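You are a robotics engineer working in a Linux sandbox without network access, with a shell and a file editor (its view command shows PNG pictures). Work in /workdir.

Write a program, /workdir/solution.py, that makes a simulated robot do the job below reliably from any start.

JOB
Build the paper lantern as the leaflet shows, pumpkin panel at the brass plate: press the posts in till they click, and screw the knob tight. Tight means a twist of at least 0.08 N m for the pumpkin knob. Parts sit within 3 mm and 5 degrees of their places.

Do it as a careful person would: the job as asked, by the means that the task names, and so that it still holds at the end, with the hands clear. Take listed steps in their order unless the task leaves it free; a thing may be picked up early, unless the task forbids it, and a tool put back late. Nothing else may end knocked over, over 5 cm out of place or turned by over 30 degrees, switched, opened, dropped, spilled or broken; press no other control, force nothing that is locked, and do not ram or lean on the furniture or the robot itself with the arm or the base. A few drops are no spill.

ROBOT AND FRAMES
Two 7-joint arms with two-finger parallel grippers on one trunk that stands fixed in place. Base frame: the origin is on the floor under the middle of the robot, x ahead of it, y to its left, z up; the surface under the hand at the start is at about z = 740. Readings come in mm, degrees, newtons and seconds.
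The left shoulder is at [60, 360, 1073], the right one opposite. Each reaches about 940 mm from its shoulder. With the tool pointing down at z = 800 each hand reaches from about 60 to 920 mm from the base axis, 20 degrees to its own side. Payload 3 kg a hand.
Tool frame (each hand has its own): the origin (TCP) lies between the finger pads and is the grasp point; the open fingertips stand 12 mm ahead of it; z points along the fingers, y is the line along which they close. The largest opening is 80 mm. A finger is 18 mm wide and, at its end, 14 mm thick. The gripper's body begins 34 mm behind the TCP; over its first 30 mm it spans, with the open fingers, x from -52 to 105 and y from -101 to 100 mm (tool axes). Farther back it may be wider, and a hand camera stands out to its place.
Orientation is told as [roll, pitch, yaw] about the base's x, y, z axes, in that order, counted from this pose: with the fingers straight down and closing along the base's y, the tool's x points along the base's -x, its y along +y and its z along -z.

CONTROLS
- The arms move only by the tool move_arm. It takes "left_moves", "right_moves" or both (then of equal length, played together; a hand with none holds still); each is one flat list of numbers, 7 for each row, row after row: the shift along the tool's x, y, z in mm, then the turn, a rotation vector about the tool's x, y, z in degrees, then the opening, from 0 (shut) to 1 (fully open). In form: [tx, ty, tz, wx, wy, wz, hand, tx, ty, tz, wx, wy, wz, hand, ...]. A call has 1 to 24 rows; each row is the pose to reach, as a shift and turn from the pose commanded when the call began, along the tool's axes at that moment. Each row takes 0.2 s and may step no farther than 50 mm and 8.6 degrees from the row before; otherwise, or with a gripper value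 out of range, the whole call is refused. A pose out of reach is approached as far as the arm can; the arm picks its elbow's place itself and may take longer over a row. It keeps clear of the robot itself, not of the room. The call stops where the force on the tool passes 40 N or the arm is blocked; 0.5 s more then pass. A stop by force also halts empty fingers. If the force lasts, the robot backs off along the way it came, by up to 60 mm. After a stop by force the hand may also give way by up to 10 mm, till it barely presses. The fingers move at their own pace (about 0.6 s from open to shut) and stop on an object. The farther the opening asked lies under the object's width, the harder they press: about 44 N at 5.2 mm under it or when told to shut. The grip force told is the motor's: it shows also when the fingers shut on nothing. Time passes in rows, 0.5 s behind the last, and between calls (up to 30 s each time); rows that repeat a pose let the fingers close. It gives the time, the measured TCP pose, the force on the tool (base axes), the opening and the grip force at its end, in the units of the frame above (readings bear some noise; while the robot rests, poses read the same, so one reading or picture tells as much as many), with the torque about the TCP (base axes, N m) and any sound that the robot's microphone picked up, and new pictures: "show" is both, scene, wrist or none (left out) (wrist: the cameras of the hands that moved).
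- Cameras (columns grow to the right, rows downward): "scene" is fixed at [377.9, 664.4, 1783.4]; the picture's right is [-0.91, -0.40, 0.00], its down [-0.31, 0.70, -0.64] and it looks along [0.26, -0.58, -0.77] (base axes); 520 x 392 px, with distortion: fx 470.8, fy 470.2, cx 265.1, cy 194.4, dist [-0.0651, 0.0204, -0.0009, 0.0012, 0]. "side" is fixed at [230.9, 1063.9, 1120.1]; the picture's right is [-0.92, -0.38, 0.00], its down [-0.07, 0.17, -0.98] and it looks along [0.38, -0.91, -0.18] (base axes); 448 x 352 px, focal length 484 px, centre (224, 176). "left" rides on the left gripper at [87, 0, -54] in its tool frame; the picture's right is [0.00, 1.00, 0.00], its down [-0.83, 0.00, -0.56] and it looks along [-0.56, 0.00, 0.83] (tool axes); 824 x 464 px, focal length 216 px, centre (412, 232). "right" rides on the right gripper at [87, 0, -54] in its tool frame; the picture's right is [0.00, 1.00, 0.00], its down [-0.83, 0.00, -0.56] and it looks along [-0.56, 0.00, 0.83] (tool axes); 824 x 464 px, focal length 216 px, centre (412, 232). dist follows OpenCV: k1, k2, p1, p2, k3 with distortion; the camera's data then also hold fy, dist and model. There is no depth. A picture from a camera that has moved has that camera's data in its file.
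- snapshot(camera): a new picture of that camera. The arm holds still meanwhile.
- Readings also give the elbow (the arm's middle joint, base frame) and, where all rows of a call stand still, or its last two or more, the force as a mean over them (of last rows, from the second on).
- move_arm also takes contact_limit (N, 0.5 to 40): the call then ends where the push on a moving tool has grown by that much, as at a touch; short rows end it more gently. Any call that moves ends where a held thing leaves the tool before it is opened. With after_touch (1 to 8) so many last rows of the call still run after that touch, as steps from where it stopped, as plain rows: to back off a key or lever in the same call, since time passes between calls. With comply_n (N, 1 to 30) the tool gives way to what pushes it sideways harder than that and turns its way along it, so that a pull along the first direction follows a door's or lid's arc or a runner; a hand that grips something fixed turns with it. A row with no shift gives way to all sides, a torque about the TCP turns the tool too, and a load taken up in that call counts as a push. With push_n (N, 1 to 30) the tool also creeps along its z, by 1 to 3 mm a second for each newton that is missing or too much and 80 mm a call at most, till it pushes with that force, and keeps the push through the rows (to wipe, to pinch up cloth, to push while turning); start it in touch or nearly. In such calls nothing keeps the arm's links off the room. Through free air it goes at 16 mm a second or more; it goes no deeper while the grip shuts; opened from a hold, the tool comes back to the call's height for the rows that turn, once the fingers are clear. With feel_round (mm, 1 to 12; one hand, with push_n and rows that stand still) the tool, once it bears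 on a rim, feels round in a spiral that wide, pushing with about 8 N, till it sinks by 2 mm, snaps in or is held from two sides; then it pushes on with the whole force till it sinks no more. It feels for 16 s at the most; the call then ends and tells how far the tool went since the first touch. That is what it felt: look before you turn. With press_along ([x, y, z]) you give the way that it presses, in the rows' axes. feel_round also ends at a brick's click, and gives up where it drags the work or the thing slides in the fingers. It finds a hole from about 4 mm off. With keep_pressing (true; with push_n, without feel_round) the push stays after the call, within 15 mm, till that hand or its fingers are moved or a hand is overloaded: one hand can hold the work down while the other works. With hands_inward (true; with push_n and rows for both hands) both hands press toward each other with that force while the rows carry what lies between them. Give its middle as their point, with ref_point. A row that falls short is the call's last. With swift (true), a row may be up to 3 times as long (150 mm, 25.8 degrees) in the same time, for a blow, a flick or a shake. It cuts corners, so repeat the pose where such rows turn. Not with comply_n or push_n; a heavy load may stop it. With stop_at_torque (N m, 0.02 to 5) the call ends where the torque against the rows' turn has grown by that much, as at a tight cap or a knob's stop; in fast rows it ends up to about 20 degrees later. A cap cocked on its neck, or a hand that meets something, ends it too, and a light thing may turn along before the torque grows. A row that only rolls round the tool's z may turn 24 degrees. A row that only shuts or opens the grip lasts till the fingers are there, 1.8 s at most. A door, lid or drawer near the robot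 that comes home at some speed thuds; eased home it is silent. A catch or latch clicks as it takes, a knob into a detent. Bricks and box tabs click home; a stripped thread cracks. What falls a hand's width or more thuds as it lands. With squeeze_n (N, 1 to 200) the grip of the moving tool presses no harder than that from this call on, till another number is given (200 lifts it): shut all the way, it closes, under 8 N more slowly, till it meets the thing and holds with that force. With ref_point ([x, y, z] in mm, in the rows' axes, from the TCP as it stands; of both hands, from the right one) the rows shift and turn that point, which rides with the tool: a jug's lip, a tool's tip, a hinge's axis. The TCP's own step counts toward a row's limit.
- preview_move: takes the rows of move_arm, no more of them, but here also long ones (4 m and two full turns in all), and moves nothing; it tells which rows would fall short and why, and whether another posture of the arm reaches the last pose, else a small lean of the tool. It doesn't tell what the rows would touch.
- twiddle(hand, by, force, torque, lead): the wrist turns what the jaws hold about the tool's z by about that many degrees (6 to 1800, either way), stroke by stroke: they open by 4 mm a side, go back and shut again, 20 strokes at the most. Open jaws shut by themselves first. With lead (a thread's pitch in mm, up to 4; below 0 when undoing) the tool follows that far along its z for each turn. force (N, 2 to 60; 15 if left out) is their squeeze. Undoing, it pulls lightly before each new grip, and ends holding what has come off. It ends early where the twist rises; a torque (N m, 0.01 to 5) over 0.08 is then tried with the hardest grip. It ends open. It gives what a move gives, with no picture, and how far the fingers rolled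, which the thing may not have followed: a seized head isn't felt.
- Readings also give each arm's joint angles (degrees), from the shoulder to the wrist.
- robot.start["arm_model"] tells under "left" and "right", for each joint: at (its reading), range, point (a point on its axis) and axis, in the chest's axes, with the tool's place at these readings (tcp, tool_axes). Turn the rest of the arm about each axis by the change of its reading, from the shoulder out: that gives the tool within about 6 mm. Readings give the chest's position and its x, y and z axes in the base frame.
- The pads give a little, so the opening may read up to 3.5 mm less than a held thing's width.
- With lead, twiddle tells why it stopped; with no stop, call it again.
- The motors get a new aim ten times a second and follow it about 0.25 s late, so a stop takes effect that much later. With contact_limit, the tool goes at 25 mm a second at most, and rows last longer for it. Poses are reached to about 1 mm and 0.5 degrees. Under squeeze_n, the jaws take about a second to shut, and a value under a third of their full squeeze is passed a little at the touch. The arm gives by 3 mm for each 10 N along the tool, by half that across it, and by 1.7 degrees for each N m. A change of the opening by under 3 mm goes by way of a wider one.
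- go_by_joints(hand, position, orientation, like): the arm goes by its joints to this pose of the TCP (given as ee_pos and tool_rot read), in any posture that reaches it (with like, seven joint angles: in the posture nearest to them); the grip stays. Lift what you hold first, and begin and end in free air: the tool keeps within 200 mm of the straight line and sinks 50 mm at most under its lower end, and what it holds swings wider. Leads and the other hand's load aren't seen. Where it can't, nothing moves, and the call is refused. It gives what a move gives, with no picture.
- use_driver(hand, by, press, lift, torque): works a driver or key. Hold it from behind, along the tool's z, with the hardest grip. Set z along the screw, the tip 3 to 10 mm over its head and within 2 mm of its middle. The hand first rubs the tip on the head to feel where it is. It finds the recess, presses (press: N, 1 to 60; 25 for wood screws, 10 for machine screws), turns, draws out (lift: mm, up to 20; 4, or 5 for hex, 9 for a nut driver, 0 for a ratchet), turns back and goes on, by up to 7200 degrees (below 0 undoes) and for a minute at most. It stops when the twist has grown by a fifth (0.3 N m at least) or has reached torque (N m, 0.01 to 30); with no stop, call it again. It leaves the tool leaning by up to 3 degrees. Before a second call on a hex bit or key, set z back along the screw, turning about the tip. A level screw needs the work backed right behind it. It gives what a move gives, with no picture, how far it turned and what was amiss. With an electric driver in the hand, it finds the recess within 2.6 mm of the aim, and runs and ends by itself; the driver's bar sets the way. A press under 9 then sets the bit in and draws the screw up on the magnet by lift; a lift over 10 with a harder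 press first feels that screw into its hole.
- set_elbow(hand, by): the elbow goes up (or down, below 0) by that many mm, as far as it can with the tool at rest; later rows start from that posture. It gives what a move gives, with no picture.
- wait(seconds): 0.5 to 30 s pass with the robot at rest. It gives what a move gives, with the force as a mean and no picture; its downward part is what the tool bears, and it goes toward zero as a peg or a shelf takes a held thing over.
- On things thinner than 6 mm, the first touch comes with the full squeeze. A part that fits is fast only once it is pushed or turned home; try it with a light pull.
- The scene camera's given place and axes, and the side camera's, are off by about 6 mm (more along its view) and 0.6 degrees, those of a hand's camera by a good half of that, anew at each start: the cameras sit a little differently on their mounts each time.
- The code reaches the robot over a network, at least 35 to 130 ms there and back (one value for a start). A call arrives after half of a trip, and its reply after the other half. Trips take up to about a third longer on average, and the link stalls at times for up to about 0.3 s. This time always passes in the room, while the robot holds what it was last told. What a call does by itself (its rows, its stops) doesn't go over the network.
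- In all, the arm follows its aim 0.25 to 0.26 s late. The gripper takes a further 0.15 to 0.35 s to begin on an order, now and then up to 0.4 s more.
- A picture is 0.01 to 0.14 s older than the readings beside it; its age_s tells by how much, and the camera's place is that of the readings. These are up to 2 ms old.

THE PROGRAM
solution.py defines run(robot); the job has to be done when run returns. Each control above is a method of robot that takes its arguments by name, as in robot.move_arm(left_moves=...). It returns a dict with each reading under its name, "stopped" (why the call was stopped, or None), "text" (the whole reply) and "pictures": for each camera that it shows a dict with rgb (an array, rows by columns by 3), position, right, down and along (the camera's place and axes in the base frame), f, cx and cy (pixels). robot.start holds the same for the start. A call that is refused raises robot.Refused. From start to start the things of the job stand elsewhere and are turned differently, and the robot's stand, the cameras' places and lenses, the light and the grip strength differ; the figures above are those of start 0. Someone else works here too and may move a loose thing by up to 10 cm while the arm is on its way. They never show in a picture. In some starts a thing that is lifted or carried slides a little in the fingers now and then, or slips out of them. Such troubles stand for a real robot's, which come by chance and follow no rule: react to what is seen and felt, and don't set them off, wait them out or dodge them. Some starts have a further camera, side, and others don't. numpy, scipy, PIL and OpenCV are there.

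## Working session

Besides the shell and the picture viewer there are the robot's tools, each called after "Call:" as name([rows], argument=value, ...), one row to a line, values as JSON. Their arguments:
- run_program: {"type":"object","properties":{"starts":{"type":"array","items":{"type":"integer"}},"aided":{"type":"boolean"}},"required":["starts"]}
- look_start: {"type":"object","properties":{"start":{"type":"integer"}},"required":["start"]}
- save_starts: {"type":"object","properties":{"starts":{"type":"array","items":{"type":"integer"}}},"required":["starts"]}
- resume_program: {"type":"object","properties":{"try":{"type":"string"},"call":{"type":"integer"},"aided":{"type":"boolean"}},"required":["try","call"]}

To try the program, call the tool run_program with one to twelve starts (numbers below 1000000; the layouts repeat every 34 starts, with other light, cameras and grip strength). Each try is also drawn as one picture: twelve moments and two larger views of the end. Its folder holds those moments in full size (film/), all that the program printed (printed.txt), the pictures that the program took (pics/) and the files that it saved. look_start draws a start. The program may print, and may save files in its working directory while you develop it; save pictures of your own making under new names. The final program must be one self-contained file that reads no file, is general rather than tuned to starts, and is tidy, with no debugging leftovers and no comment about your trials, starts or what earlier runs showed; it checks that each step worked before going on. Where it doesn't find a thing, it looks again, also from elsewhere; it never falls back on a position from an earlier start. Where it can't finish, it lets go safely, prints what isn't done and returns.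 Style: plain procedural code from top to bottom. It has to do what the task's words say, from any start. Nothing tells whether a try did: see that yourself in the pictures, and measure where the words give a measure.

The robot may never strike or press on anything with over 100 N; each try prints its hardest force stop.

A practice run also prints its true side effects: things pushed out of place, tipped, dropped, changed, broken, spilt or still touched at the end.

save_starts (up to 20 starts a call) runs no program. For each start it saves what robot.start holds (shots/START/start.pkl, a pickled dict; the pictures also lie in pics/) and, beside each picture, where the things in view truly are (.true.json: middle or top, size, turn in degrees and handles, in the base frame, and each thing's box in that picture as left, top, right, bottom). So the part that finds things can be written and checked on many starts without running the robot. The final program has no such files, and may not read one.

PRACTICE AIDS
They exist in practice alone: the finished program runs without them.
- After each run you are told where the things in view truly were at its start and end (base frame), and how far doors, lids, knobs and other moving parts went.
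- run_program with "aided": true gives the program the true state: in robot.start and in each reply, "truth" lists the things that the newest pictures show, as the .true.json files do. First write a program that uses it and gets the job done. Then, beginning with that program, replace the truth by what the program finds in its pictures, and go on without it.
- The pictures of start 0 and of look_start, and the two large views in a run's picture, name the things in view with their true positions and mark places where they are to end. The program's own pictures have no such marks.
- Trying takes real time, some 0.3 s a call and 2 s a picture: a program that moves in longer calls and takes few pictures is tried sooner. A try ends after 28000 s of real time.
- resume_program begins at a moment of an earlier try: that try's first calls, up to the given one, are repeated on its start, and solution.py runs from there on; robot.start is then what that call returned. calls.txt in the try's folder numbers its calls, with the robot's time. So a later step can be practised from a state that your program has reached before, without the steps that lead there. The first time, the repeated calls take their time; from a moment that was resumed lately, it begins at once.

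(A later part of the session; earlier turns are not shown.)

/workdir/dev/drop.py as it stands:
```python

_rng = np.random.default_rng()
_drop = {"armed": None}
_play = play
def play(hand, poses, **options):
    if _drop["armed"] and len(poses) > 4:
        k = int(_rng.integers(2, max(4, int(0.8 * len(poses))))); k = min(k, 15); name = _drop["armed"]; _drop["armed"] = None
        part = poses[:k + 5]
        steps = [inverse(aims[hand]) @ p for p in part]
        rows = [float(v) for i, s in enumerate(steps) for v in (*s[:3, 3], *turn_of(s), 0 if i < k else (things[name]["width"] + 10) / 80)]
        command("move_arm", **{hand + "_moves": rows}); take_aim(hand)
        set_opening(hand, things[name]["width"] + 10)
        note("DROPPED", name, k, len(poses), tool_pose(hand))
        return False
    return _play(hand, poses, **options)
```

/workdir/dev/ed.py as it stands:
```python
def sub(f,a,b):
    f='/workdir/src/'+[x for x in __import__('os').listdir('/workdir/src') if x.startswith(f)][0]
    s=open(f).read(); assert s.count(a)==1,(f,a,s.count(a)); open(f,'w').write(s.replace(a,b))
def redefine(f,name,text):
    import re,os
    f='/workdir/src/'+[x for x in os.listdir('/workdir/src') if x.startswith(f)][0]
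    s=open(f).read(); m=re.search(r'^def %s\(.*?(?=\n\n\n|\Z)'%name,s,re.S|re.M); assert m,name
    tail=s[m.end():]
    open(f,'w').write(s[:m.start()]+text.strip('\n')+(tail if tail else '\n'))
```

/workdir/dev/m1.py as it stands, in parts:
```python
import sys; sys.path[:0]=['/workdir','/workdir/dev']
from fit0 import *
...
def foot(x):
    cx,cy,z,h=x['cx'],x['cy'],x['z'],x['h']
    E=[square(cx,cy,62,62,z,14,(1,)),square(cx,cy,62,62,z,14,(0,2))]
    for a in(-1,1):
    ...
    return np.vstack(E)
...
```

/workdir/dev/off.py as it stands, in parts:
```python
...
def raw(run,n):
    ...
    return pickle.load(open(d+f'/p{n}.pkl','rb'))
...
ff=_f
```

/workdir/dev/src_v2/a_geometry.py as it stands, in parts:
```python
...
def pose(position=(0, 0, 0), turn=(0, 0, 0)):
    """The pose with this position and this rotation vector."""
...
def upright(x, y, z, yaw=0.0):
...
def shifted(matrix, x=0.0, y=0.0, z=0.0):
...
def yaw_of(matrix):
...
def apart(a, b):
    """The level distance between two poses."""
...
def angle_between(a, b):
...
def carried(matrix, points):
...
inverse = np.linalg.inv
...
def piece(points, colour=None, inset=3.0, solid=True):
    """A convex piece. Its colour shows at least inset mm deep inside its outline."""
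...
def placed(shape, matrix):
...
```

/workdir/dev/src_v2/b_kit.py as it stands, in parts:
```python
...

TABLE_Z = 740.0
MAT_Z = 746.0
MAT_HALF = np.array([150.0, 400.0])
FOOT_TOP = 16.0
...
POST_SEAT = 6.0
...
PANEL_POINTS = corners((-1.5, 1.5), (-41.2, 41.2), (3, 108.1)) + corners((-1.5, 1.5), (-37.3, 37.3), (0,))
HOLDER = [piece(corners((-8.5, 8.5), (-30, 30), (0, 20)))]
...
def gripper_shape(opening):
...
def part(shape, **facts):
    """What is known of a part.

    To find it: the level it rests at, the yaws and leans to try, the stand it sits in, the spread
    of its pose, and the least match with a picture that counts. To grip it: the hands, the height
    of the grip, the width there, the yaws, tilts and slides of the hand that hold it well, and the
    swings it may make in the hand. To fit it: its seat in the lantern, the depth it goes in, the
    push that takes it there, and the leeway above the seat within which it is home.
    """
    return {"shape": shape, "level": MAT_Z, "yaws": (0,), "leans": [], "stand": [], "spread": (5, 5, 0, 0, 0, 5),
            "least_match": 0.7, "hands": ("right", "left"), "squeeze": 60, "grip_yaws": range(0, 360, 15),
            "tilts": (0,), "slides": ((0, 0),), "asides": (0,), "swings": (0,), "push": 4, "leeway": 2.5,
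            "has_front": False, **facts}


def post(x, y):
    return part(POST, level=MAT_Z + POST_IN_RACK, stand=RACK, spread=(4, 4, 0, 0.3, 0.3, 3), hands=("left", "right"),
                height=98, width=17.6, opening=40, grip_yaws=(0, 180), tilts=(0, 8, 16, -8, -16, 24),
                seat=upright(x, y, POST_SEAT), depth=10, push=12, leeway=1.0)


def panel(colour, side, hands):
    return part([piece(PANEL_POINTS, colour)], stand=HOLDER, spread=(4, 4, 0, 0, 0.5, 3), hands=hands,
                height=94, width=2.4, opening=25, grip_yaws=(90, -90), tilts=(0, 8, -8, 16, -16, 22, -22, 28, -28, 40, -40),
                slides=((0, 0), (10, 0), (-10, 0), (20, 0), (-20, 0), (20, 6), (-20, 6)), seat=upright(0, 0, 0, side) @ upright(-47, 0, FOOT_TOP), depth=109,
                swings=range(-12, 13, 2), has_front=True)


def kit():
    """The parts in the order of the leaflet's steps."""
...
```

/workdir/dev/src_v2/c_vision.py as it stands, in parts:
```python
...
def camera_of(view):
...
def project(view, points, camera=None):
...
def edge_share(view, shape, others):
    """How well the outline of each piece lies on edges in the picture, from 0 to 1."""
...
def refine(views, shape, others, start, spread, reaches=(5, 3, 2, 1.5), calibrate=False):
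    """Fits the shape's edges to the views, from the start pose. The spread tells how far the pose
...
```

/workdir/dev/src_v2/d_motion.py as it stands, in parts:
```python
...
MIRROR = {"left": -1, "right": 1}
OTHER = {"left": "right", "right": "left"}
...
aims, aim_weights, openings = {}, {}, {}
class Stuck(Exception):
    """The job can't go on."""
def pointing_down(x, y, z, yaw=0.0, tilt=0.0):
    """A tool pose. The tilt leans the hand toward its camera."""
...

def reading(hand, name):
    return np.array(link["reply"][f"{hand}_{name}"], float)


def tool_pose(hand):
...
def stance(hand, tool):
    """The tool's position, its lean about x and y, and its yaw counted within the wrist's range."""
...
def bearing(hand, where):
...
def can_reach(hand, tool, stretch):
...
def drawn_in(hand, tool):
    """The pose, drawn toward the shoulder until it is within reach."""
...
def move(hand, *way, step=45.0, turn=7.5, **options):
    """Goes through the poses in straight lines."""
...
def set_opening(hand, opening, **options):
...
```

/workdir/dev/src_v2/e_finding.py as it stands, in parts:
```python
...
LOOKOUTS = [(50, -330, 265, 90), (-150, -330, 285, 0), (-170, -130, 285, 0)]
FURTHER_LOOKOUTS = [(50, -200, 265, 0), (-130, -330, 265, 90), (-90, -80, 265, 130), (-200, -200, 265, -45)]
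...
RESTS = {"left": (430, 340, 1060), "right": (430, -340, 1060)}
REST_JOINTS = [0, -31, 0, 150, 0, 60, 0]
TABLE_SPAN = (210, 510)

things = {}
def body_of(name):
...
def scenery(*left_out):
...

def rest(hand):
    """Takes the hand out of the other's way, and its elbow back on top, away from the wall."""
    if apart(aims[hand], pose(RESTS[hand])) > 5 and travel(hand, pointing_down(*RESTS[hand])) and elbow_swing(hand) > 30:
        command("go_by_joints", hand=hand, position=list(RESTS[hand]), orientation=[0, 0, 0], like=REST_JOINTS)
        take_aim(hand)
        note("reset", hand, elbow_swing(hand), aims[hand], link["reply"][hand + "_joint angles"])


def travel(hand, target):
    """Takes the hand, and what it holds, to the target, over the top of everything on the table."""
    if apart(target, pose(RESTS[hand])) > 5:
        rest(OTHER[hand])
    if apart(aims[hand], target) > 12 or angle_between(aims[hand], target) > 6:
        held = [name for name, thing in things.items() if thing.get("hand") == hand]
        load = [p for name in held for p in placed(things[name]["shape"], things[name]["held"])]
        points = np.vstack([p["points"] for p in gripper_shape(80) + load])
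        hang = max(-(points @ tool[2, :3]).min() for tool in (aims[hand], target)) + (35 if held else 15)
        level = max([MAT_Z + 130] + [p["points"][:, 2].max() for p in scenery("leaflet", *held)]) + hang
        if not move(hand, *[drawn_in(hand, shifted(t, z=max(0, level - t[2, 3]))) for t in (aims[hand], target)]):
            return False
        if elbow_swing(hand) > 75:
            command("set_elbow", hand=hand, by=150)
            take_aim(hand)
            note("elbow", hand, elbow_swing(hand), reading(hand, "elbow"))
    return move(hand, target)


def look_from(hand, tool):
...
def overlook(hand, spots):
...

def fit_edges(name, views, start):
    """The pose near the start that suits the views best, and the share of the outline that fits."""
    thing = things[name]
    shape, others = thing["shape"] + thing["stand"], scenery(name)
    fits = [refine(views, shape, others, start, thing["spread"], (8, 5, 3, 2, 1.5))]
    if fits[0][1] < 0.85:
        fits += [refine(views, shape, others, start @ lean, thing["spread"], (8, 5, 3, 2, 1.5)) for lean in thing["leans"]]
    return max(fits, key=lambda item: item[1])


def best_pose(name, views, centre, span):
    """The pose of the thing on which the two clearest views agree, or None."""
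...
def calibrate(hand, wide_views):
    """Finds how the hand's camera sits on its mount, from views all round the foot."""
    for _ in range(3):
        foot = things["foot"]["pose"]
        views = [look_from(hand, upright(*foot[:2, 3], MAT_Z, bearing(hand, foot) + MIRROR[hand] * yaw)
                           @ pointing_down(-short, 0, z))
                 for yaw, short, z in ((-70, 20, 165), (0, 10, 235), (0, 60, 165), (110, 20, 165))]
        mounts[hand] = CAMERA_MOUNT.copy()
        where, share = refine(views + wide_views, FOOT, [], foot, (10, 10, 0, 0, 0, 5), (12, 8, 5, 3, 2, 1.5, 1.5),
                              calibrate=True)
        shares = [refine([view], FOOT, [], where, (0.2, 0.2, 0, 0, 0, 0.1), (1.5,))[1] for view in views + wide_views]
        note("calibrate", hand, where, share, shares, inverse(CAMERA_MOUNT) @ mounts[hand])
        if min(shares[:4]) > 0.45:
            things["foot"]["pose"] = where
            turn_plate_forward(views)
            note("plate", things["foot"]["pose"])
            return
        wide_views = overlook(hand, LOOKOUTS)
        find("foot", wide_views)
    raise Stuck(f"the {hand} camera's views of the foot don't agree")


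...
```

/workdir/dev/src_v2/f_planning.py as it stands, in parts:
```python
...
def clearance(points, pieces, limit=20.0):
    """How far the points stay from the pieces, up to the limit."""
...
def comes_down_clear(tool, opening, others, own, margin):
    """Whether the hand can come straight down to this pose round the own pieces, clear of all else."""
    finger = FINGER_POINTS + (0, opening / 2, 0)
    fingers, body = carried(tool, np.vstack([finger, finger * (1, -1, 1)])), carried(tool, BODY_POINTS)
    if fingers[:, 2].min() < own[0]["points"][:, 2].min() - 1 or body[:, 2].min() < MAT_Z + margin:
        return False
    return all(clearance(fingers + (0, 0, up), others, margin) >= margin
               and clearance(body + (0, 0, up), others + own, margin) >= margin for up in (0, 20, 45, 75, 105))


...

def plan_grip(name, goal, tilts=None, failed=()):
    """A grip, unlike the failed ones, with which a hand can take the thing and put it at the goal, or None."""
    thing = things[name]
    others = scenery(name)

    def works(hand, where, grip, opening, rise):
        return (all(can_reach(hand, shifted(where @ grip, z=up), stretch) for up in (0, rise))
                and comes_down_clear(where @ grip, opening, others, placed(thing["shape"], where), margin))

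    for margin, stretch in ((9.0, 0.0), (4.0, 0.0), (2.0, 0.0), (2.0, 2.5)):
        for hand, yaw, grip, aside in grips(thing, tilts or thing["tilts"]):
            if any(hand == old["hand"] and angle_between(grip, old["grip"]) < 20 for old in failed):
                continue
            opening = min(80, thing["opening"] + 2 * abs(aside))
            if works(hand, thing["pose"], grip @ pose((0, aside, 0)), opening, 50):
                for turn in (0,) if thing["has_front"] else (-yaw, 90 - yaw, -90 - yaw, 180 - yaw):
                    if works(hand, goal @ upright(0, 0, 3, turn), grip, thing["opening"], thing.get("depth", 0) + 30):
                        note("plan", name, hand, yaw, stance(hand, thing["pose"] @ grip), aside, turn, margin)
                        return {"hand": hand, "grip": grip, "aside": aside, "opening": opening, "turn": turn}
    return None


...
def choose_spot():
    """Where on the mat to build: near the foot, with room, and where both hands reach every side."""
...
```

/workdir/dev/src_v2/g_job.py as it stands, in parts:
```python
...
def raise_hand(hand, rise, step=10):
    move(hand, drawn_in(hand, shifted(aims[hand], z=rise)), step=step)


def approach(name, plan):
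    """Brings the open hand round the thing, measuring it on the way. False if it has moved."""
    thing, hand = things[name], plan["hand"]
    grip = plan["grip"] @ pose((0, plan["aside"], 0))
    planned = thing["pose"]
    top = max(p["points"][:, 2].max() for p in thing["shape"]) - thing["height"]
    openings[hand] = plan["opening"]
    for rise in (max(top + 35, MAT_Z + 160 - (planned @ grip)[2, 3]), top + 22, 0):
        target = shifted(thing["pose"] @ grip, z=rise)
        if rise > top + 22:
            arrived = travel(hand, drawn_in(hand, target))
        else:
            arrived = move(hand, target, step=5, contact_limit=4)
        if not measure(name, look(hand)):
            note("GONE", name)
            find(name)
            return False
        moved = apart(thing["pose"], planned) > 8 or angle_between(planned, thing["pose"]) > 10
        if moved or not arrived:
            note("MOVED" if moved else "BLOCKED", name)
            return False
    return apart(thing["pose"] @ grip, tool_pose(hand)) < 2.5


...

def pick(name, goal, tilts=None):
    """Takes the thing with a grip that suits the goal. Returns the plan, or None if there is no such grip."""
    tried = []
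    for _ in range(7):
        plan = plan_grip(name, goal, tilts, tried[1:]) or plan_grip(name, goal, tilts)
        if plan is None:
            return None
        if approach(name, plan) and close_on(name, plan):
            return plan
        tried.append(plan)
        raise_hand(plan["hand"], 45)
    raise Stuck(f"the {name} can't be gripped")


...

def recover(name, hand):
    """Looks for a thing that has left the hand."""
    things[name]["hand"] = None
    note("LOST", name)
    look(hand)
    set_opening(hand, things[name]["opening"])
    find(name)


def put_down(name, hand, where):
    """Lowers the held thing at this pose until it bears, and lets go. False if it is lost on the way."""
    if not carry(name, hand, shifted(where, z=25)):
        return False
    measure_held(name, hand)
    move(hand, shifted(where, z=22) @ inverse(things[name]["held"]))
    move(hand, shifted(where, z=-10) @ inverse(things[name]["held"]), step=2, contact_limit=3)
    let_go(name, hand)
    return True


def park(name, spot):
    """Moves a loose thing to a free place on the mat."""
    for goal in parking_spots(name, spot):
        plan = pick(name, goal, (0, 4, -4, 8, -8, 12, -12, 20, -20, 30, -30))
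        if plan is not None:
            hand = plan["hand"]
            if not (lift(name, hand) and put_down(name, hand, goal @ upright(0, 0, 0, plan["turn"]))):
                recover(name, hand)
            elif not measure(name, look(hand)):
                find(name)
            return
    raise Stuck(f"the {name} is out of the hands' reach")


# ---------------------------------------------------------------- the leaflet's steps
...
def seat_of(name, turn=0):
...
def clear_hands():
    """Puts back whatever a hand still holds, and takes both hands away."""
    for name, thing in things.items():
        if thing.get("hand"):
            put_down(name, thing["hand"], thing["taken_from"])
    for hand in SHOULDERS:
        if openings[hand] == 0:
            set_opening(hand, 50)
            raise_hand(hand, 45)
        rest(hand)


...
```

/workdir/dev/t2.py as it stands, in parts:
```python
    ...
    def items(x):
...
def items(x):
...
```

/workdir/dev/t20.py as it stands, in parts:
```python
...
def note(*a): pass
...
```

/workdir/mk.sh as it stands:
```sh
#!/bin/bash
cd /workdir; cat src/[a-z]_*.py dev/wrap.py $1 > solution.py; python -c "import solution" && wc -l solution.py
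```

```bash
cd /workdir/dev; cat > /tmp/e2.py <<'EOF'
import sys; sys.path.insert(0,'/workdir/dev')
from ed import *
# ---- kit
sub('b_', '''    swings it may make in the hand. To fit it: its seat in the lantern, the depth it goes in, the
    push that takes it there, and the leeway above the seat within which it is home.
''', '''    swings it may make in the hand; a tall part that has toppled needs the side grip instead.
    To fit it: its seat in the lantern, the depth it goes in, the push that takes it there, and the
    leeway above the seat within which it is home.
''')
sub('b_', '''            "has_front": False, **facts}
''', '''            "has_front": False, "side_grip": None, "hand": None, **facts}


def side_grip(aside):
    return {"height": 45, "grip_yaws": (90, -90), "tilts": (90, 75, 105, 60, 120),
            "slides": [(-aside, rise) for rise in (0, 15, -15, -30)]}
''')
sub('b_', '''                seat=upright(x, y, POST_SEAT), depth=10, push=12, leeway=1.0)''',
 '''                side_grip=side_grip(7), seat=upright(x, y, POST_SEAT), depth=10, push=12, leeway=1.0)''')
redefine('b_', 'panel', '''
def panel(colour, side, hands):
    return part([piece(PANEL_POINTS, colour)], stand=HOLDER, spread=(4, 4, 0, 0, 0.5, 3), hands=hands,
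                height=94, width=2.4, opening=25, grip_yaws=(90, -90), swings=range(-12, 13, 2),
                tilts=(0, 8, -8, 16, -16, 22, -22, 28, -28, 40, -40), side_grip=side_grip(27),
                slides=((0, 0), (10, 0), (-10, 0), (20, 0), (-20, 0), (20, 6), (-20, 6)),
                seat=upright(0, 0, 0, side) @ upright(-47, 0, FOOT_TOP), depth=109, has_front=True)
''')
# ---- vision
s=open('/workdir/src/c_vision.py').read()
s+='''

def evidence(view, colour, others, table):
    """A map of the picture: 1 where the colour shows unaccounted for, 0 where the other pieces stand
    and off the table, else -1."""
    votes = np.where(view["masks"][colour], 1, -1).astype(np.float32)
    camera = camera_of(view)
    pixels = np.dstack(np.indices(votes.shape)[::-1])
    rays = np.dstack([(pixels - view["centre"]) / view["f"], np.ones(votes.shape)]) @ camera[:3, :3].T
    ground = camera[:2, 3] + rays[..., :2] * (TABLE_Z - camera[2, 3]) / np.minimum(rays[..., 2:], -1e-3)
    votes[(abs(ground - table[:2, 3]) > TABLE_SPAN).any(axis=2)] = 0
    for p in others + view["fingers"]:
        if carried(inverse(camera), p["points"])[:, 2].min() > 10:
            outline = cv2.convexHull(project(view, p["points"]).round().astype(np.int32))
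            cover = cv2.fillConvexPoly(np.zeros(votes.shape, np.uint8), outline, 1)
            cover = cv2.dilate(cover, np.ones((5, 5))) > 0
            votes[cover] = 0 if p["colour"] in (colour, None) else votes[cover].clip(min=0)
    return cv2.GaussianBlur(votes, (0, 0), 1.0)


def votes_for(points, maps):
    """How far the maps of evidence, each with its view, speak for each point."""
    return np.mean([map_coordinates(votes, np.moveaxis(project(view, points), -1, 0)[::-1], order=1)
                    for view, votes in maps], axis=0)


def settle(marks, maps, starts, scatter, turning):
    """Scatters the poses less and less, and keeps those whose marks get the most votes. There are
    marks and maps for each piece. Returns the score and the pose of the best."""
    chance, count = np.random.default_rng(0), 3000
    places, turns = starts[:, :3, 3], Rotation.from_matrix(starts[:, :3, :3])
    for scale in np.geomspace(scatter, 0.5, 16):
        picks = chance.integers(len(places), size=count)
        places = places[picks] + chance.normal(0, scale / 2, (count, 3))
        turns = turns[picks] * Rotation.from_rotvec(chance.normal(0, scale, (count, 3)) * turning, degrees=True)
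        scores = sum(weight * votes_for(places[:, None] + points @ turns.inv().as_matrix(), votes).mean(axis=1)
                     for points, votes, weight in zip(marks, maps, (1.0, 0.3)))
        best = np.argsort(-scores)[:count // 20]
        places, turns = places[best], turns[best]
    return scores.max(), pose(places[0], turns[0].as_rotvec(degrees=True))
'''
open('/workdir/src/c_vision.py','w').write(s)
sub('e_', 'TABLE_SPAN = (210, 510)\n', '')
sub('b_', 'TABLE_Z = 740.0\n', 'TABLE_Z = 740.0\nTABLE_SPAN = np.array([210.0, 510.0])\n')
# ---- motion
sub('d_', '''def reading(hand, name):''', '''def above(tool, rise):
    """The tool pose, raised within the plane of its pads."""
    up = (0, 0, 1) - tool[2, 1] * tool[:3, 1]
    return shifted(tool, *(rise * up / np.linalg.norm(up)))


def reading(hand, name):''')
# ---- finding
sub('e_', '''def rest(hand):''', '''def held_by(hand):
    return [name for name, thing in things.items() if thing["hand"] == hand]


def rest(hand):''')
sub('e_', '''    if apart(target, pose(RESTS[hand])) > 5:
''', '''    if apart(target, pose(RESTS[hand])) > 5 and not held_by(OTHER[hand]):
''')
sub('e_', '''        held = [name for name, thing in things.items() if thing.get("hand") == hand]
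''', '''        held = held_by(hand)
''')
sub('e_', '''def fit_edges(name, views, start):''', '''def views_round(hand, where):
    middle = upright(*where[:2, 3], MAT_Z, bearing(hand, where))
    return [look_from(hand, middle @ upright(0, 0, 0, MIRROR[hand] * yaw) @ pointing_down(-short, 0, z))
            for yaw, short, z in ((-70, 20, 165), (0, 10, 235), (0, 60, 165), (110, 20, 165))]


def fit_edges(name, views, start):''')
sub('e_', '''        views = [look_from(hand, upright(*foot[:2, 3], MAT_Z, bearing(hand, foot) + MIRROR[hand] * yaw)
                           @ pointing_down(-short, 0, z))
                 for yaw, short, z in ((-70, 20, 165), (0, 10, 235), (0, 60, 165), (110, 20, 165))]
''', '''        views = views_round(hand, foot)
''')
redefine('e_', 'find', '''
def look_closer(name, views):
    """Goes round the place where the thing's colour shows unaccounted for. Returns the thing's pose
    there, also if it lies on something or has toppled, or None."""
    thing, mat, others = things[name], things["mat"]["pose"], scenery(name)
    topples, pieces = thing["side_grip"] is not None, thing["shape"][:2]
    if topples:
        thing["spread"] = (3, 3, 3, 3, 3, 8)
    turning = np.array(thing["spread"][3:]) > 0
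    boxes = [np.array([p["points"].min(axis=0), p["points"].max(axis=0)]) for p in pieces]
    boxes[0][0, 2] = 0
    middle = boxes[0].mean(axis=0)
    frame = np.array([v for v in itertools.product((-1, -0.5, 0, 0.5, 1), repeat=3) if sum(np.abs(v) == 1) > 1])
    marks = [(low + high) / 2 - middle + 0.45 * (high - low) * frame for low, high in boxes]

    def maps_of(seen):
        return [[(v, evidence(v, p["colour"], scenery(name, "stands"), mat)) for v in seen] for p in pieces if p["colour"]]

    maps = maps_of(views)
    grid = carried(mat, list(itertools.product(*(np.arange(-s, s, 6) for s in TABLE_SPAN), range(0, 130, 6))))
    places = grid[np.argsort(-votes_for(grid, maps[0]))[:300]].repeat(10, axis=0)
    turns = Rotation.random(len(places), random_state=0).as_rotvec(degrees=True) * topples
    rough = settle(marks, maps, np.array([pose(*start) for start in zip(places, turns)]), 15, turning)[1]
    close = views_round("left" if rough[1, 3] > 0 else "right", rough)
    maps, found = maps_of(views + close), []
    for flip in (0, 180) if topples else (0,):
        score, where = settle(marks, maps, (rough @ pose(turn=(flip, 0, 0)))[None], 6, turning)
        where, share = refine(close, thing["shape"], others, where @ pose(-middle), thing["spread"])
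        if topples and not thing["has_front"]:
            where = min(where, where @ upright(0, 0, 0, 90), key=lambda side: abs(side[2, 0]))
        note("closer", name, where @ pose(middle), score, share, where[2, :3], [edge_share(v, placed(thing["shape"], where), others) for v in close])
        if score > 0.15 and share > 0.5:
            found.append((score + np.mean([edge_share(v, placed(thing["shape"], where), others) for v in close]), where))
    return max(found, key=lambda item: item[0])[1] if found else None


def find(name, views=()):
    """Searches the whole table for the thing, with more views from elsewhere until it shows."""
    thing = things[name]
    thing.pop("pose", None)
    views = list(views)
    for spots in ([] if views else LOOKOUTS, FURTHER_LOOKOUTS):
        views += overlook("right", spots) + overlook("left", spots)
        where = best_pose(name, views, upright(*things["mat"]["pose"][:2, 3], thing["level"]), TABLE_SPAN)
        if where is not None:
            break
    if where is None and name != "foot":
        where = look_closer(name, views)
    if where is None:
        raise Stuck(f"the {name} is not to be found")
    thing["pose"] = where
''')
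s=open('/workdir/src/e_finding.py').read()
s+='''    for thing in things.values():
        thing["first_pose"] = thing["pose"]
'''
open('/workdir/src/e_finding.py','w').write(s)
# ---- planning
sub('f_', '''    return all(clearance(fingers + (0, 0, up), others, margin) >= margin
               and clearance(body + (0, 0, up), others + own, margin) >= margin for up in (0, 20, 45, 75, 105))
''', '''    up = (above(tool, 1) - tool)[:3, 3]
    return all(clearance(fingers + rise * up, others, margin) >= margin
               and clearance(body + rise * up, others + own, margin) >= margin for rise in (0, 20, 45, 75, 105))
''')
sub('f_', 'Whether the hand can come straight down to this pose', 'Whether the hand can come down to this pose')
redefine('f_', 'grips', '''
def grips(thing):
    """The ways to grip the thing, the plainest first: (hand, yaw, tool pose in the thing's frame, aside)."""
    def oddness(way):
        hand, yaw, tilt, slide, aside = way
        turned = abs((yaw_of(thing["pose"]) + yaw + 180) % 360 - 180)
        slope = abs(thing["pose"][2, :2] @ (-np.sin(np.radians(yaw)), np.cos(np.radians(yaw))))
        return (40 * thing["hands"].index(hand) + turned / 40 + 200 * max(0, slope - 0.05)
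                + abs(tilt - thing["tilts"][0]) + abs(slide[0]) / 2 + 3 * abs(slide[1]) + abs(aside))

    ways = itertools.product(*(thing[key] for key in ("hands", "grip_yaws", "tilts", "slides", "asides")))
    for hand, yaw, tilt, slide, aside in sorted(ways, key=oddness):
        yield hand, yaw, upright(0, 0, thing["height"], yaw) @ pointing_down(slide[0], 0, slide[1], 0, tilt), aside
''')
redefine('f_', 'plan_grip', '''
def plan_grip(name, goal, failed=(), **facts):
    """A grip, unlike the failed ones, with which a hand can take the thing and put it at the goal,
    if there is one. The facts override the thing's own. None if there is no such grip."""
    thing = {**things[name], **facts}
    others = scenery(name)

    def works(hand, where, grip, opening, rise):
        return (all(can_reach(hand, above(where @ grip, up), stretch) for up in (0, rise))
                and comes_down_clear(where @ grip, opening, others, placed(thing["shape"], where), margin))

    def has_failed(hand, grip):
        return any(hand == old["hand"] and angle_between(grip, old["grip"]) < 20
                   and np.linalg.norm((grip - old["grip"])[:3, 3]) < 8 for old in failed)

    for margin, stretch in ((9.0, 0.0), (4.0, 0.0), (2.0, 0.0), (2.0, 2.5)):
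        for hand, yaw, grip, aside in grips(thing):
            opening = min(80, thing["opening"] + 2 * abs(aside))
            if has_failed(hand, grip) or not works(hand, thing["pose"], grip @ pose((0, aside, 0)), opening, 50):
                continue
            for turn in (0,) if thing["has_front"] else (-yaw, 90 - yaw, -90 - yaw, 180 - yaw):
                if goal is None or works(hand, goal @ upright(0, 0, 3, turn), grip, thing["opening"], thing["depth"] + 30):
                    note("plan", name, hand, yaw, stance(hand, thing["pose"] @ grip), aside, turn, margin, grip[:3, 3])
                    return {"hand": hand, "grip": grip, "aside": aside, "opening": opening, "turn": turn}
    return None
''')
sub('b_', '"swings": (0,), "push": 4,', '"swings": (0,), "depth": 0, "push": 4,')
# ---- job
sub('g_', 'move(hand, drawn_in(hand, shifted(aims[hand], z=rise)), step=step)', 'move(hand, drawn_in(hand, above(aims[hand], rise)), step=step)')
sub('g_', '''    top = max(p["points"][:, 2].max() for p in thing["shape"]) - thing["height"]
''', '''    top = max(p["points"][:, 2].max() for p in body_of(name)) - (planned @ grip)[2, 3]
''')
sub('g_', 'target = shifted(thing["pose"] @ grip, z=rise)', 'target = above(thing["pose"] @ grip, rise)')
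sub('g_', '''            note("GONE", name)
            find(name)
            return False
        moved''', '''            note("GONE", name)
            if not thing["hand"]:
                find(name)
            return False
        moved''')
sub('g_', 'def pick(name, goal, tilts=None):', 'def pick(name, goal, **facts):')
sub('g_', 'plan_grip(name, goal, tilts, tried[1:]) or plan_grip(name, goal, tilts)', 'plan_grip(name, goal, tried[1:], **facts) or plan_grip(name, goal, **facts)')
sub('g_', 'pick(name, goal, (0, 4,', 'pick(name, goal, tilts=(0, 4,')
redefine('g_', 'recover', '''
def recover(name, hand):
    """Looks for a thing that has left the hand. It may now lean, or lie on something."""
    thing = things[name]
    thing.update(hand=None, spread=np.where(kit()[name]["spread"], (5, 5, 10, 5, 5, 5), 0))
    note("LOST", name)
    set_opening(hand, thing["opening"])
    find(name)


def hand_over(name):
    """One hand takes a toppled part by its side and holds it out to the other, which takes it by
    its top. Returns the plan of the hand that had it last."""
    thing = things[name]
    first = pick(name, None, **thing["side_grip"])
    if first is None:
        raise Stuck(f"no hand can take the {name} as it lies")
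    giver = first["hand"]
    offer = things["mat"]["pose"] @ pointing_down(-100, 0, 230, 90 * MIRROR[giver], 45)
    if not (lift(name, giver) and carry(name, giver, offer @ thing["held"])):
        return first
    note("OFFER", name, tool_pose(giver), reading(giver, "joint angles"), reading(giver, "elbow"))
    thing.update(pose=tool_pose(giver) @ thing["held"], spread=(0.3, 4, 4, 3, 0.2, 0.3))
    things["giver"] = part(gripper_shape(thing["width"]), pose=tool_pose(giver))
    second = pick(name, seat_of(name), hands=(OTHER[giver],))
    del things["giver"]
    if second is None:
        raise Stuck(f"the {name} can't be handed over")
    note("TAKEN", name, reading(OTHER[giver], "ft_force"), reading(OTHER[giver], "joint angles"), reading(OTHER[giver], "elbow"))
    thing["taken_from"] = thing["first_pose"]
    set_opening(giver, thing["opening"])
    move(giver, aims[giver] @ pose((0, 0, -90)), step=15)
    return second
''')
sub('g_', '''        if plan is None:
            raise Stuck(f"no hand can take the {name} to its seat")
''', '''        plan = plan or hand_over(name)
''')
sub('g_', '''        if thing.get("hand"):''', '''        if thing["hand"]:''')
EOF
python /tmp/e2.py; cat > e12.py <<'EOF'

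_drops = {}
_lift, _carry = lift, carry
def lift(name, hand):
    if name in _todrop and "giver" not in things:
        _todrop.remove(name); _drop["next"] = name
    return _lift(name, hand)
def carry(name, hand, where):
    if _drop.get("next") == name:
        _drop["next"] = None; _drop["armed"] = name
        rest_ = _drop.pop("armed"); _drop["armed"] = None; rest(OTHER[hand]); _drop["armed"] = rest_
    return _carry(name, hand, where)
_todrop = ["post 1", "post 2", "post 3", "post 4"]
_fit = fit
def fit(name):
    if name == "tea light": raise Stuck("end of the experiment")
    _fit(name)
EOF
cd ..; ./mk.sh "dev/drop.py dev/e12.py"; cat lg.sh
```

```text
1439 solution.py
#!/bin/bash
# lg.sh run start from_regex nlines
f=runs/$(printf %03d $1)_start$2/log.txt; [ -f $f ] || f=runs/$(printf %03d $1)_start$2/printed.txt
grep -v "candidate\|head pan\|approached as far as the arm can: row 1$\| reset \| twist \| found " $f | sed -n "/$3/,\$p" | head -${4:-40} | cut -c1-${5:-170}
```

Call:
run_program(starts=[0,3,5,10])

```text
start 0: the program ran to its end; ended at 93 s after 54 calls; force stops 0; side effects: none; picture: runs/022_start0/film.png
truly, at the start (base frame, mm): battery tea light middle [578.0, 15.0, 759.0], turned 50.0 degrees; pumpkin lantern panel middle [845.0, 165.0, 800.0], turned -90.0 degrees; bat lantern panel middle [845.0, -305.0, 800.0], turned -90.0 degrees; leaf lantern panel middle [845.0, 295.0, 800.0], turned -90.0 degrees; acorn lantern panel middle [845.0, -175.0, 800.0], turned -90.0 degrees; lantern roof middle [734.0, -306.0, 771.0], turned 150.0 degrees; corner post middle [690.0, 335.0, 812.0], turned -90.0 degrees; corner post middle [690.0, 273.0, 812.0], turned -90.0 degrees; corner post middle [690.0, 211.0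, 812.0], turned -90.0 degrees; corner post middle [690.0, 149.0, 812.0], turned -90.0 degrees; pumpkin knob middle [710.0, -111.0, 760.0], turned -132.0 degrees; lantern foot middle [790.0, -5.0, 757.0], turned -90.0 degrees; lantern project board middle [760.0, -5.0, 754.0], turned -90.0 degrees
truly, at the end (base frame, mm): battery tea light middle [578.0, 15.0, 759.0], turned 50.0 degrees; pumpkin lantern panel middle [845.0, 165.0, 800.0], turned -90.0 degrees; bat lantern panel middle [845.0, -305.0, 800.0], turned -90.0 degrees; leaf lantern panel middle [845.0, 295.0, 800.0], turned -90.0 degrees; acorn lantern panel middle [845.0, -175.0, 800.0], turned -90.0 degrees; lantern roof middle [734.0, -306.0, 771.0], turned 150.0 degrees; corner post middle [690.0, 335.0, 812.0], turned -90.0 degrees; corner post middle [690.0, 273.0, 812.0], turned -90.0 degrees; corner post middle [690.0, 211.0, 812.0], turned -90.0 degrees; corner post middle [690.0, 149.0, 812.0], turned -90.0 degrees; pumpkin knob middle [710.0, -111.0, 760.0], turned -132.0 degrees
Stopped: the foot can't be brought within reach. Not done: foot, post 1, post 2, post 3, post 4, tea light, acorn panel, leaf panel, bat panel, pumpkin panel, roof, knob.

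real 168 cpu 28 calls 54

start 3: the program ran to its end; ended at 130 s after 75 calls; force stops 0; side effects: none; picture: runs/022_start3/film.png
truly, at the start (base frame, mm): battery tea light middle [572.0, -99.0, 764.0], turned 91.0 degrees; pumpkin lantern panel middle [795.0, 65.0, 800.0], turned -90.0 degrees; bat lantern panel middle [795.0, -405.0, 800.0], turned -90.0 degrees; leaf lantern panel middle [795.0, 195.0, 800.0], turned -90.0 degrees; acorn lantern panel middle [795.0, -275.0, 800.0], turned -90.0 degrees; lantern roof middle [686.0, -497.0, 771.0], turned 155.0 degrees; corner post middle [640.0, 235.0, 812.0], turned -90.0 degrees; corner post middle [640.0, 173.0, 812.0], turned -90.0 degrees; corner post middle [640.0, 111.0, 812.0], turned -90.0 degrees; corner post middle [640.0, 49.0, 812.0], turned -90.0 degrees; pumpkin knob middle [674.0, -293.0, 760.0], turned -80.0 degrees; lantern project board middle [710.0, -105.0, 754.0], turned -90.0 degrees; lantern foot middle [740.0, -105.0, 757.0], turned -90.0 degrees
truly, at the end (base frame, mm): battery tea light middle [588.0, -219.0, 764.0], turned 92.0 degrees; pumpkin lantern panel middle [795.0, 65.0, 800.0], turned -90.0 degrees; bat lantern panel middle [795.0, -405.0, 800.0], turned -90.0 degrees; leaf lantern panel middle [795.0, 195.0, 800.0], turned -90.0 degrees; acorn lantern panel middle [795.0, -275.0, 800.0], turned -90.0 degrees; lantern roof middle [686.0, -497.0, 771.0], turned 155.0 degrees; corner post middle [640.0, 235.0, 812.0], turned -90.0 degrees; corner post middle [640.0, 173.0, 812.0], turned -90.0 degrees; corner post middle [640.0, 111.0, 812.0], turned -90.0 degrees; corner post middle [640.0, 49.0, 812.0], turned -90.0 degrees; pumpkin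 knob middle [674.0, -293.0, 760.0], turned -80.0 degrees
Stopped: the foot can't be brought within reach. Not done: foot, post 1, post 2, post 3, post 4, tea light, acorn panel, leaf panel, bat panel, pumpkin panel, roof, knob.

real 220 cpu 29 calls 75

start 5: the program ran to its end; ended at 99 s after 54 calls; force stops 0; side effects: none; picture: runs/022_start5/film.png
truly, at the start (base frame, mm): battery tea light middle [589.0, -216.0, 759.0], turned -116.0 degrees; pumpkin lantern panel middle [845.0, 115.0, 800.0], turned -90.0 degrees; bat lantern panel middle [845.0, -355.0, 800.0], turned -90.0 degrees; leaf lantern panel middle [845.0, 245.0, 800.0], turned -90.0 degrees; acorn lantern panel middle [845.0, -225.0, 800.0], turned -90.0 degrees; lantern roof middle [728.0, -450.0, 771.0], turned -74.0 degrees; corner post middle [690.0, 285.0, 812.0], turned -90.0 degrees; corner post middle [690.0, 223.0, 812.0], turned -90.0 degrees; corner post middle [690.0, 161.0, 812.0], turned -90.0 degrees; corner post middle [690.0, 99.0, 812.0], turned -90.0 degrees; pumpkin knob middle [805.0, -263.0, 760.0], turned 45.0 degrees
truly, at the end (base frame, mm): battery tea light middle [589.0, -216.0, 759.0], turned -116.0 degrees; pumpkin lantern panel middle [845.0, 115.0, 800.0], turned -90.0 degrees; bat lantern panel middle [845.0, -355.0, 800.0], turned -90.0 degrees; leaf lantern panel middle [845.0, 245.0, 800.0], turned -90.0 degrees; acorn lantern panel middle [845.0, -225.0, 800.0], turned -90.0 degrees; lantern roof middle [728.0, -450.0, 771.0], turned -74.0 degrees; corner post middle [690.0, 285.0, 812.0], turned -90.0 degrees; corner post middle [690.0, 223.0, 812.0], turned -90.0 degrees; corner post middle [690.0, 161.0,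 812.0], turned -90.0 degrees; corner post middle [690.0, 99.0, 812.0], turned -90.0 degrees; pumpkin knob middle [805.0, -263.0, 760.0], turned 45.0 degrees
Stopped: the foot can't be brought within reach. Not done: foot, post 1, post 2, post 3, post 4, tea light, acorn panel, leaf panel, bat panel, pumpkin panel, roof, knob.

real 175 cpu 28 calls 54

start 10: the program ran to its end; ended at 96 s after 54 calls; force stops 0; side effects: none; picture: runs/022_start10/film.png
truly, at the start (base frame, mm): battery tea light middle [743.0, -138.0, 764.0], turned -21.0 degrees; pumpkin lantern panel middle [795.0, 165.0, 800.0], turned -90.0 degrees; bat lantern panel middle [795.0, -305.0, 800.0], turned -90.0 degrees; leaf lantern panel middle [795.0, 295.0, 800.0], turned -90.0 degrees; acorn lantern panel middle [795.0, -175.0, 800.0], turned -90.0 degrees; lantern roof middle [694.0, -365.0, 771.0], turned -165.0 degrees; corner post middle [640.0, 335.0, 812.0], turned -90.0 degrees; corner post middle [640.0, 273.0, 812.0], turned -90.0 degrees; corner post middle [640.0, 211.0, 812.0], turned -90.0 degrees; corner post middle [640.0, 149.0, 812.0], turned -90.0 degrees; pumpkin knob middle [666.0, -137.0, 760.0], turned 135.0 degrees; lantern project board middle [710.0, -5.0, 754.0], turned -90.0 degrees; lantern foot middle [740.0, -5.0, 757.0], turned -90.0 degrees
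truly, at the end (base frame, mm): battery tea light middle [743.0, -138.0, 764.0], turned -21.0 degrees; pumpkin lantern panel middle [795.0, 165.0, 800.0], turned -90.0 degrees; bat lantern panel middle [795.0, -305.0, 800.0], turned -90.0 degrees; leaf lantern panel middle [795.0, 295.0, 800.0], turned -90.0 degrees; acorn lantern panel middle [795.0, -175.0, 800.0], turned -90.0 degrees; lantern roof middle [694.0, -365.0, 771.0], turned -165.0 degrees; corner post middle [640.0, 335.0, 812.0], turned -90.0 degrees; corner post middle [640.0, 273.0, 812.0], turned -90.0 degrees; corner post middle [640.0, 211.0, 812.0], turned -90.0 degrees; corner post middle [640.0, 149.0, 812.0], turned -90.0 degrees; pumpkin knob middle [666.0, -137.0, 760.0], turned 135.0 degrees
Stopped: the foot can't be brought within reach. Not done: foot, post 1, post 2, post 3, post 4, tea light, acorn panel, leaf panel, bat panel, pumpkin panel, roof, knob.

real 177 cpu 29 calls 54
```

```bash
cd /workdir/dev; python - <<'EOF'
from ed import *
sub('f_', '''    if fingers[:, 2].min() < own[0]["points"][:, 2].min() - 1 or body[:, 2].min() < MAT_Z + margin:
''', '''    underside = min(p["points"][:, 2].min() for p in own)
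    if fingers[:, 2].min() < underside - 1 or body[:, 2].min() < MAT_Z + margin:
''')
EOF
cat > t21.py <<'EOF'
import off
from off import *
import re,glob
out=[]
off.note=lambda *a: out.append(" ".join(ff(x) for x in a))
same=diff=0
for d in sorted(glob.glob('/workdir/runs/019_*')):
    s=int(d.split('start')[1]); L_=open(d+'/log.txt').read()
    for m in re.finditer(r'p(\d+) plan (foot|post \d|tea light|\w+ panel|roof|knob) (\w+) (-?\d+) (\[.*?\]) (-?\d+) (-?\d+) ([\d.]+)',L_):
        name=m[2]
        try: p=raw((19,s),int(m[1])+1)
        except Exception: continue
        things.clear(); things.update(p['things'])
        for k,t in things.items():
            t.setdefault('hand',None); t.setdefault('depth',0)
        if name not in things or 'pose' not in things[name]: continue
        goal=choose_spot() if name=='foot' else seat_of(name)
        out.clear(); r=plan_grip(name,goal)
        new=out[-1] if out else None
        old=f'{m[3]} {m[4]}'
        if new and f' {old} ' in new and new.split(']')[1].split()[:3]==[m[6],m[7],m[8]]: same+=1
        else: diff+=1; print(s,name,old,m[5],m[6],m[7],m[8],'->',new and new[:110])
print(same,diff)
EOF
timeout 570 python t21.py | cut -c1-230 | tail -30
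```

```text
42 tea light right 0 [680.98 -32.28 765.98   0.12   0.07   0.  ] 0 0 9.00 -> None
150 1
```

```bash
cd /workdir; ./mk.sh "dev/drop.py dev/e12.py"
```

```text
1440 solution.py
```

Call:
run_program(starts=[0,3,5,10])

```text
start 0: the program ran to its end; ended at 447 s after 281 calls; force stops 0; side effects: none; picture: runs/023_start0/film.png
truly, at the start (base frame, mm): battery tea light middle [578.0, 15.0, 759.0], turned 50.0 degrees; pumpkin lantern panel middle [845.0, 165.0, 800.0], turned -90.0 degrees; bat lantern panel middle [845.0, -305.0, 800.0], turned -90.0 degrees; leaf lantern panel middle [845.0, 295.0, 800.0], turned -90.0 degrees; acorn lantern panel middle [845.0, -175.0, 800.0], turned -90.0 degrees; lantern roof middle [734.0, -306.0, 771.0], turned 150.0 degrees; corner post middle [690.0, 335.0, 812.0], turned -90.0 degrees; corner post middle [690.0, 273.0, 812.0], turned -90.0 degrees; corner post middle [690.0, 211.0, 812.0], turned -90.0 degrees; corner post middle [690.0, 149.0, 812.0], turned -90.0 degrees; pumpkin knob middle [710.0, -111.0, 760.0], turned -132.0 degrees; lantern foot middle [790.0, -5.0, 757.0], turned -90.0 degrees; lantern project board middle [760.0, -5.0, 754.0], turned -90.0 degrees
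truly, at the end (base frame, mm): battery tea light middle [578.0, 15.0, 759.0], turned 50.0 degrees; pumpkin lantern panel middle [845.0, 165.0, 800.0], turned -90.0 degrees; bat lantern panel middle [845.0, -305.0, 800.0], turned -90.0 degrees; leaf lantern panel middle [845.0, 295.0, 800.0], turned -90.0 degrees; acorn lantern panel middle [845.0, -175.0, 800.0], turned -90.0 degrees; lantern roof middle [734.0, -306.0, 771.0], turned 150.0 degrees; corner post middle [690.0, 335.0, 812.0], turned -90.0 degrees; corner post middle [690.0, 273.0, 812.0], turned -90.0 degrees; corner post middle [690.0, 211.0, 812.0], turned -90.0 degrees; corner post middle [617.0, 149.0, 758.0], turned -91.0 degrees; pumpkin knob middle [710.0, -111.0, 760.0], turned -132.0 degrees
Stopped: no hand can take the post 1 as it lies. Not done: post 1, post 2, post 3, post 4, tea light, acorn panel, leaf panel, bat panel, pumpkin panel, roof, knob.
c80 p21 DROPPED post 1; c80 p21 LOST post 1; c150 p40 GONE post 1; c222 p59 GONE post 1
real 555 cpu 85 calls 281

start 3: the program ran to its end; ended at 318 s after 189 calls; force stops 0; side effects: none; picture: runs/023_start3/film.png
truly, at the start (base frame, mm): battery tea light middle [572.0, -99.0, 764.0], turned 91.0 degrees; pumpkin lantern panel middle [795.0, 65.0, 800.0], turned -90.0 degrees; bat lantern panel middle [795.0, -405.0, 800.0], turned -90.0 degrees; leaf lantern panel middle [795.0, 195.0, 800.0], turned -90.0 degrees; acorn lantern panel middle [795.0, -275.0, 800.0], turned -90.0 degrees; lantern roof middle [686.0, -497.0, 771.0], turned 155.0 degrees; corner post middle [640.0, 235.0, 812.0], turned -90.0 degrees; corner post middle [640.0, 173.0, 812.0], turned -90.0 degrees; corner post middle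 [640.0, 111.0, 812.0], turned -90.0 degrees; corner post middle [640.0, 49.0, 812.0], turned -90.0 degrees; pumpkin knob middle [674.0, -293.0, 760.0], turned -80.0 degrees; lantern project board middle [710.0, -105.0, 754.0], turned -90.0 degrees; lantern foot middle [740.0, -105.0, 757.0], turned -90.0 degrees
truly, at the end (base frame, mm): battery tea light middle [586.0, -219.0, 764.0], turned 91.0 degrees; pumpkin lantern panel middle [795.0, 66.0, 800.0], turned -90.0 degrees; bat lantern panel middle [795.0, -405.0, 800.0], turned -90.0 degrees; leaf lantern panel middle [795.0, 195.0, 800.0], turned -90.0 degrees; acorn lantern panel middle [795.0, -275.0, 800.0], turned -90.0 degrees; lantern roof middle [686.0, -497.0, 771.0], turned 155.0 degrees; corner post middle [640.0, 235.0, 812.0], turned -90.0 degrees; corner post middle [640.0, 173.0, 812.0], turned -90.0 degrees; corner post middle [640.0, 111.0, 812.0], turned -90.0 degrees; corner post middle [789.0, -51.0, 755.0], turned 149.0 degrees; pumpkin knob middle [674.0, -293.0, 760.0], turned -80.0 degrees
Stopped: the post 1 can't be handed over. Not done: post 1, post 2, post 3, post 4, tea light, acorn panel, leaf panel, bat panel, pumpkin panel, roof, knob.
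c98 p26 DROPPED post 1; c98 p26 LOST post 1; c179 p47 OFFER post 1
real 414 cpu 54 calls 189

start 5: the program ran to its end; ended at 1086 s after 652 calls; force stops 0; side effects: none; picture: runs/023_start5/film.png
truly, at the start (base frame, mm): battery tea light middle [589.0, -216.0, 759.0], turned -116.0 degrees; pumpkin lantern panel middle [845.0, 115.0, 800.0], turned -90.0 degrees; bat lantern panel middle [845.0, -355.0, 800.0], turned -90.0 degrees; leaf lantern panel middle [845.0, 245.0, 800.0], turned -90.0 degrees; acorn lantern panel middle [845.0, -225.0, 800.0], turned -90.0 degrees; lantern roof middle [728.0, -450.0, 771.0], turned -74.0 degrees; corner post middle [690.0, 285.0, 812.0], turned -90.0 degrees; corner post middle [690.0, 223.0, 812.0], turned -90.0 degrees; corner post middle [690.0, 161.0, 812.0], turned -90.0 degrees; corner post middle [690.0, 99.0, 812.0], turned -90.0 degrees; pumpkin knob middle [805.0, -263.0, 760.0], turned 45.0 degrees
truly, at the end (base frame, mm): battery tea light middle [589.0, -216.0, 759.0], turned -116.0 degrees; pumpkin lantern panel middle [845.0, 115.0, 800.0], turned -90.0 degrees; bat lantern panel middle [845.0, -355.0, 800.0], turned -90.0 degrees; leaf lantern panel middle [845.0, 245.0, 800.0], turned -90.0 degrees; acorn lantern panel middle [845.0, -225.0, 800.0], turned -90.0 degrees; lantern roof middle [728.0, -450.0, 771.0], turned -74.0 degrees; corner post middle [690.0, 285.0, 812.0], turned -90.0 degrees; corner post middle [690.0, 223.0, 812.0], turned -90.0 degrees; corner post middle [690.0, 161.0, 812.0], turned -90.0 degrees; corner post middle [623.0, 99.0, 758.0], turned -90.0 degrees; pumpkin knob middle [805.0, -263.0, 760.0], turned 45.0 degrees
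Stopped: the post 1 can't be gripped. Not done: post 1, post 2, post 3, post 4, tea light, acorn panel, leaf panel, bat panel, pumpkin panel, roof, knob.
c80 p21 DROPPED post 1; c80 p21 LOST post 1; c149 p40 GONE post 1; c221 p59 GONE post 1; c294 p78 GONE post 1; c372 p97 GONE post 1; c443 p116 GONE post 1; c510 p135 GONE post 1; c581 p154 GONE post 1
real 1351 cpu 215 calls 652

start 10: the program ran to its end; ended at 253 s after 151 calls; force stops 0; side effects: none; picture: runs/023_start10/film.png
truly, at the start (base frame, mm): battery tea light middle [743.0, -138.0, 764.0], turned -21.0 degrees; pumpkin lantern panel middle [795.0, 165.0, 800.0], turned -90.0 degrees; bat lantern panel middle [795.0, -305.0, 800.0], turned -90.0 degrees; leaf lantern panel middle [795.0, 295.0, 800.0], turned -90.0 degrees; acorn lantern panel middle [795.0, -175.0, 800.0], turned -90.0 degrees; lantern roof middle [694.0, -365.0, 771.0], turned -165.0 degrees; corner post middle [640.0, 335.0, 812.0], turned -90.0 degrees; corner post middle [640.0, 273.0, 812.0], turned -90.0 degrees; corner post middle [640.0, 211.0, 812.0], turned -90.0 degrees; corner post middle [640.0, 149.0, 812.0], turned -90.0 degrees; pumpkin knob middle [666.0, -137.0, 760.0], turned 135.0 degrees; lantern project board middle [710.0, -5.0, 754.0], turned -90.0 degrees; lantern foot middle [740.0, -5.0, 757.0], turned -90.0 degrees
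truly, at the end (base frame, mm): battery tea light middle [743.0, -138.0, 764.0], turned -21.0 degrees; pumpkin lantern panel middle [795.0, 165.0, 800.0], turned -90.0 degrees; bat lantern panel middle [795.0, -305.0, 800.0], turned -90.0 degrees; leaf lantern panel middle [795.0, 295.0, 800.0], turned -90.0 degrees; acorn lantern panel middle [795.0, -175.0, 800.0], turned -90.0 degrees; lantern roof middle [694.0, -365.0, 771.0], turned -165.0 degrees; corner post middle [640.0, 335.0, 812.0], turned -90.0 degrees; corner post middle [640.0, 273.0, 812.0], turned -90.0 degrees; corner post middle [640.0, 211.0, 812.0], turned -90.0 degrees; corner post middle [740.0, -88.0, 765.0], turned 90.0 degrees; pumpkin knob middle [666.0, -137.0, 760.0], turned 135.0 degrees
Stopped: the post 1 is not to be found. Not done: post 1, post 2, post 3, post 4, tea light, acorn panel, leaf panel, bat panel, pumpkin panel, roof, knob.
c80 p21 DROPPED post 1; c80 p21 LOST post 1
real 328 cpu 52 calls 151
```

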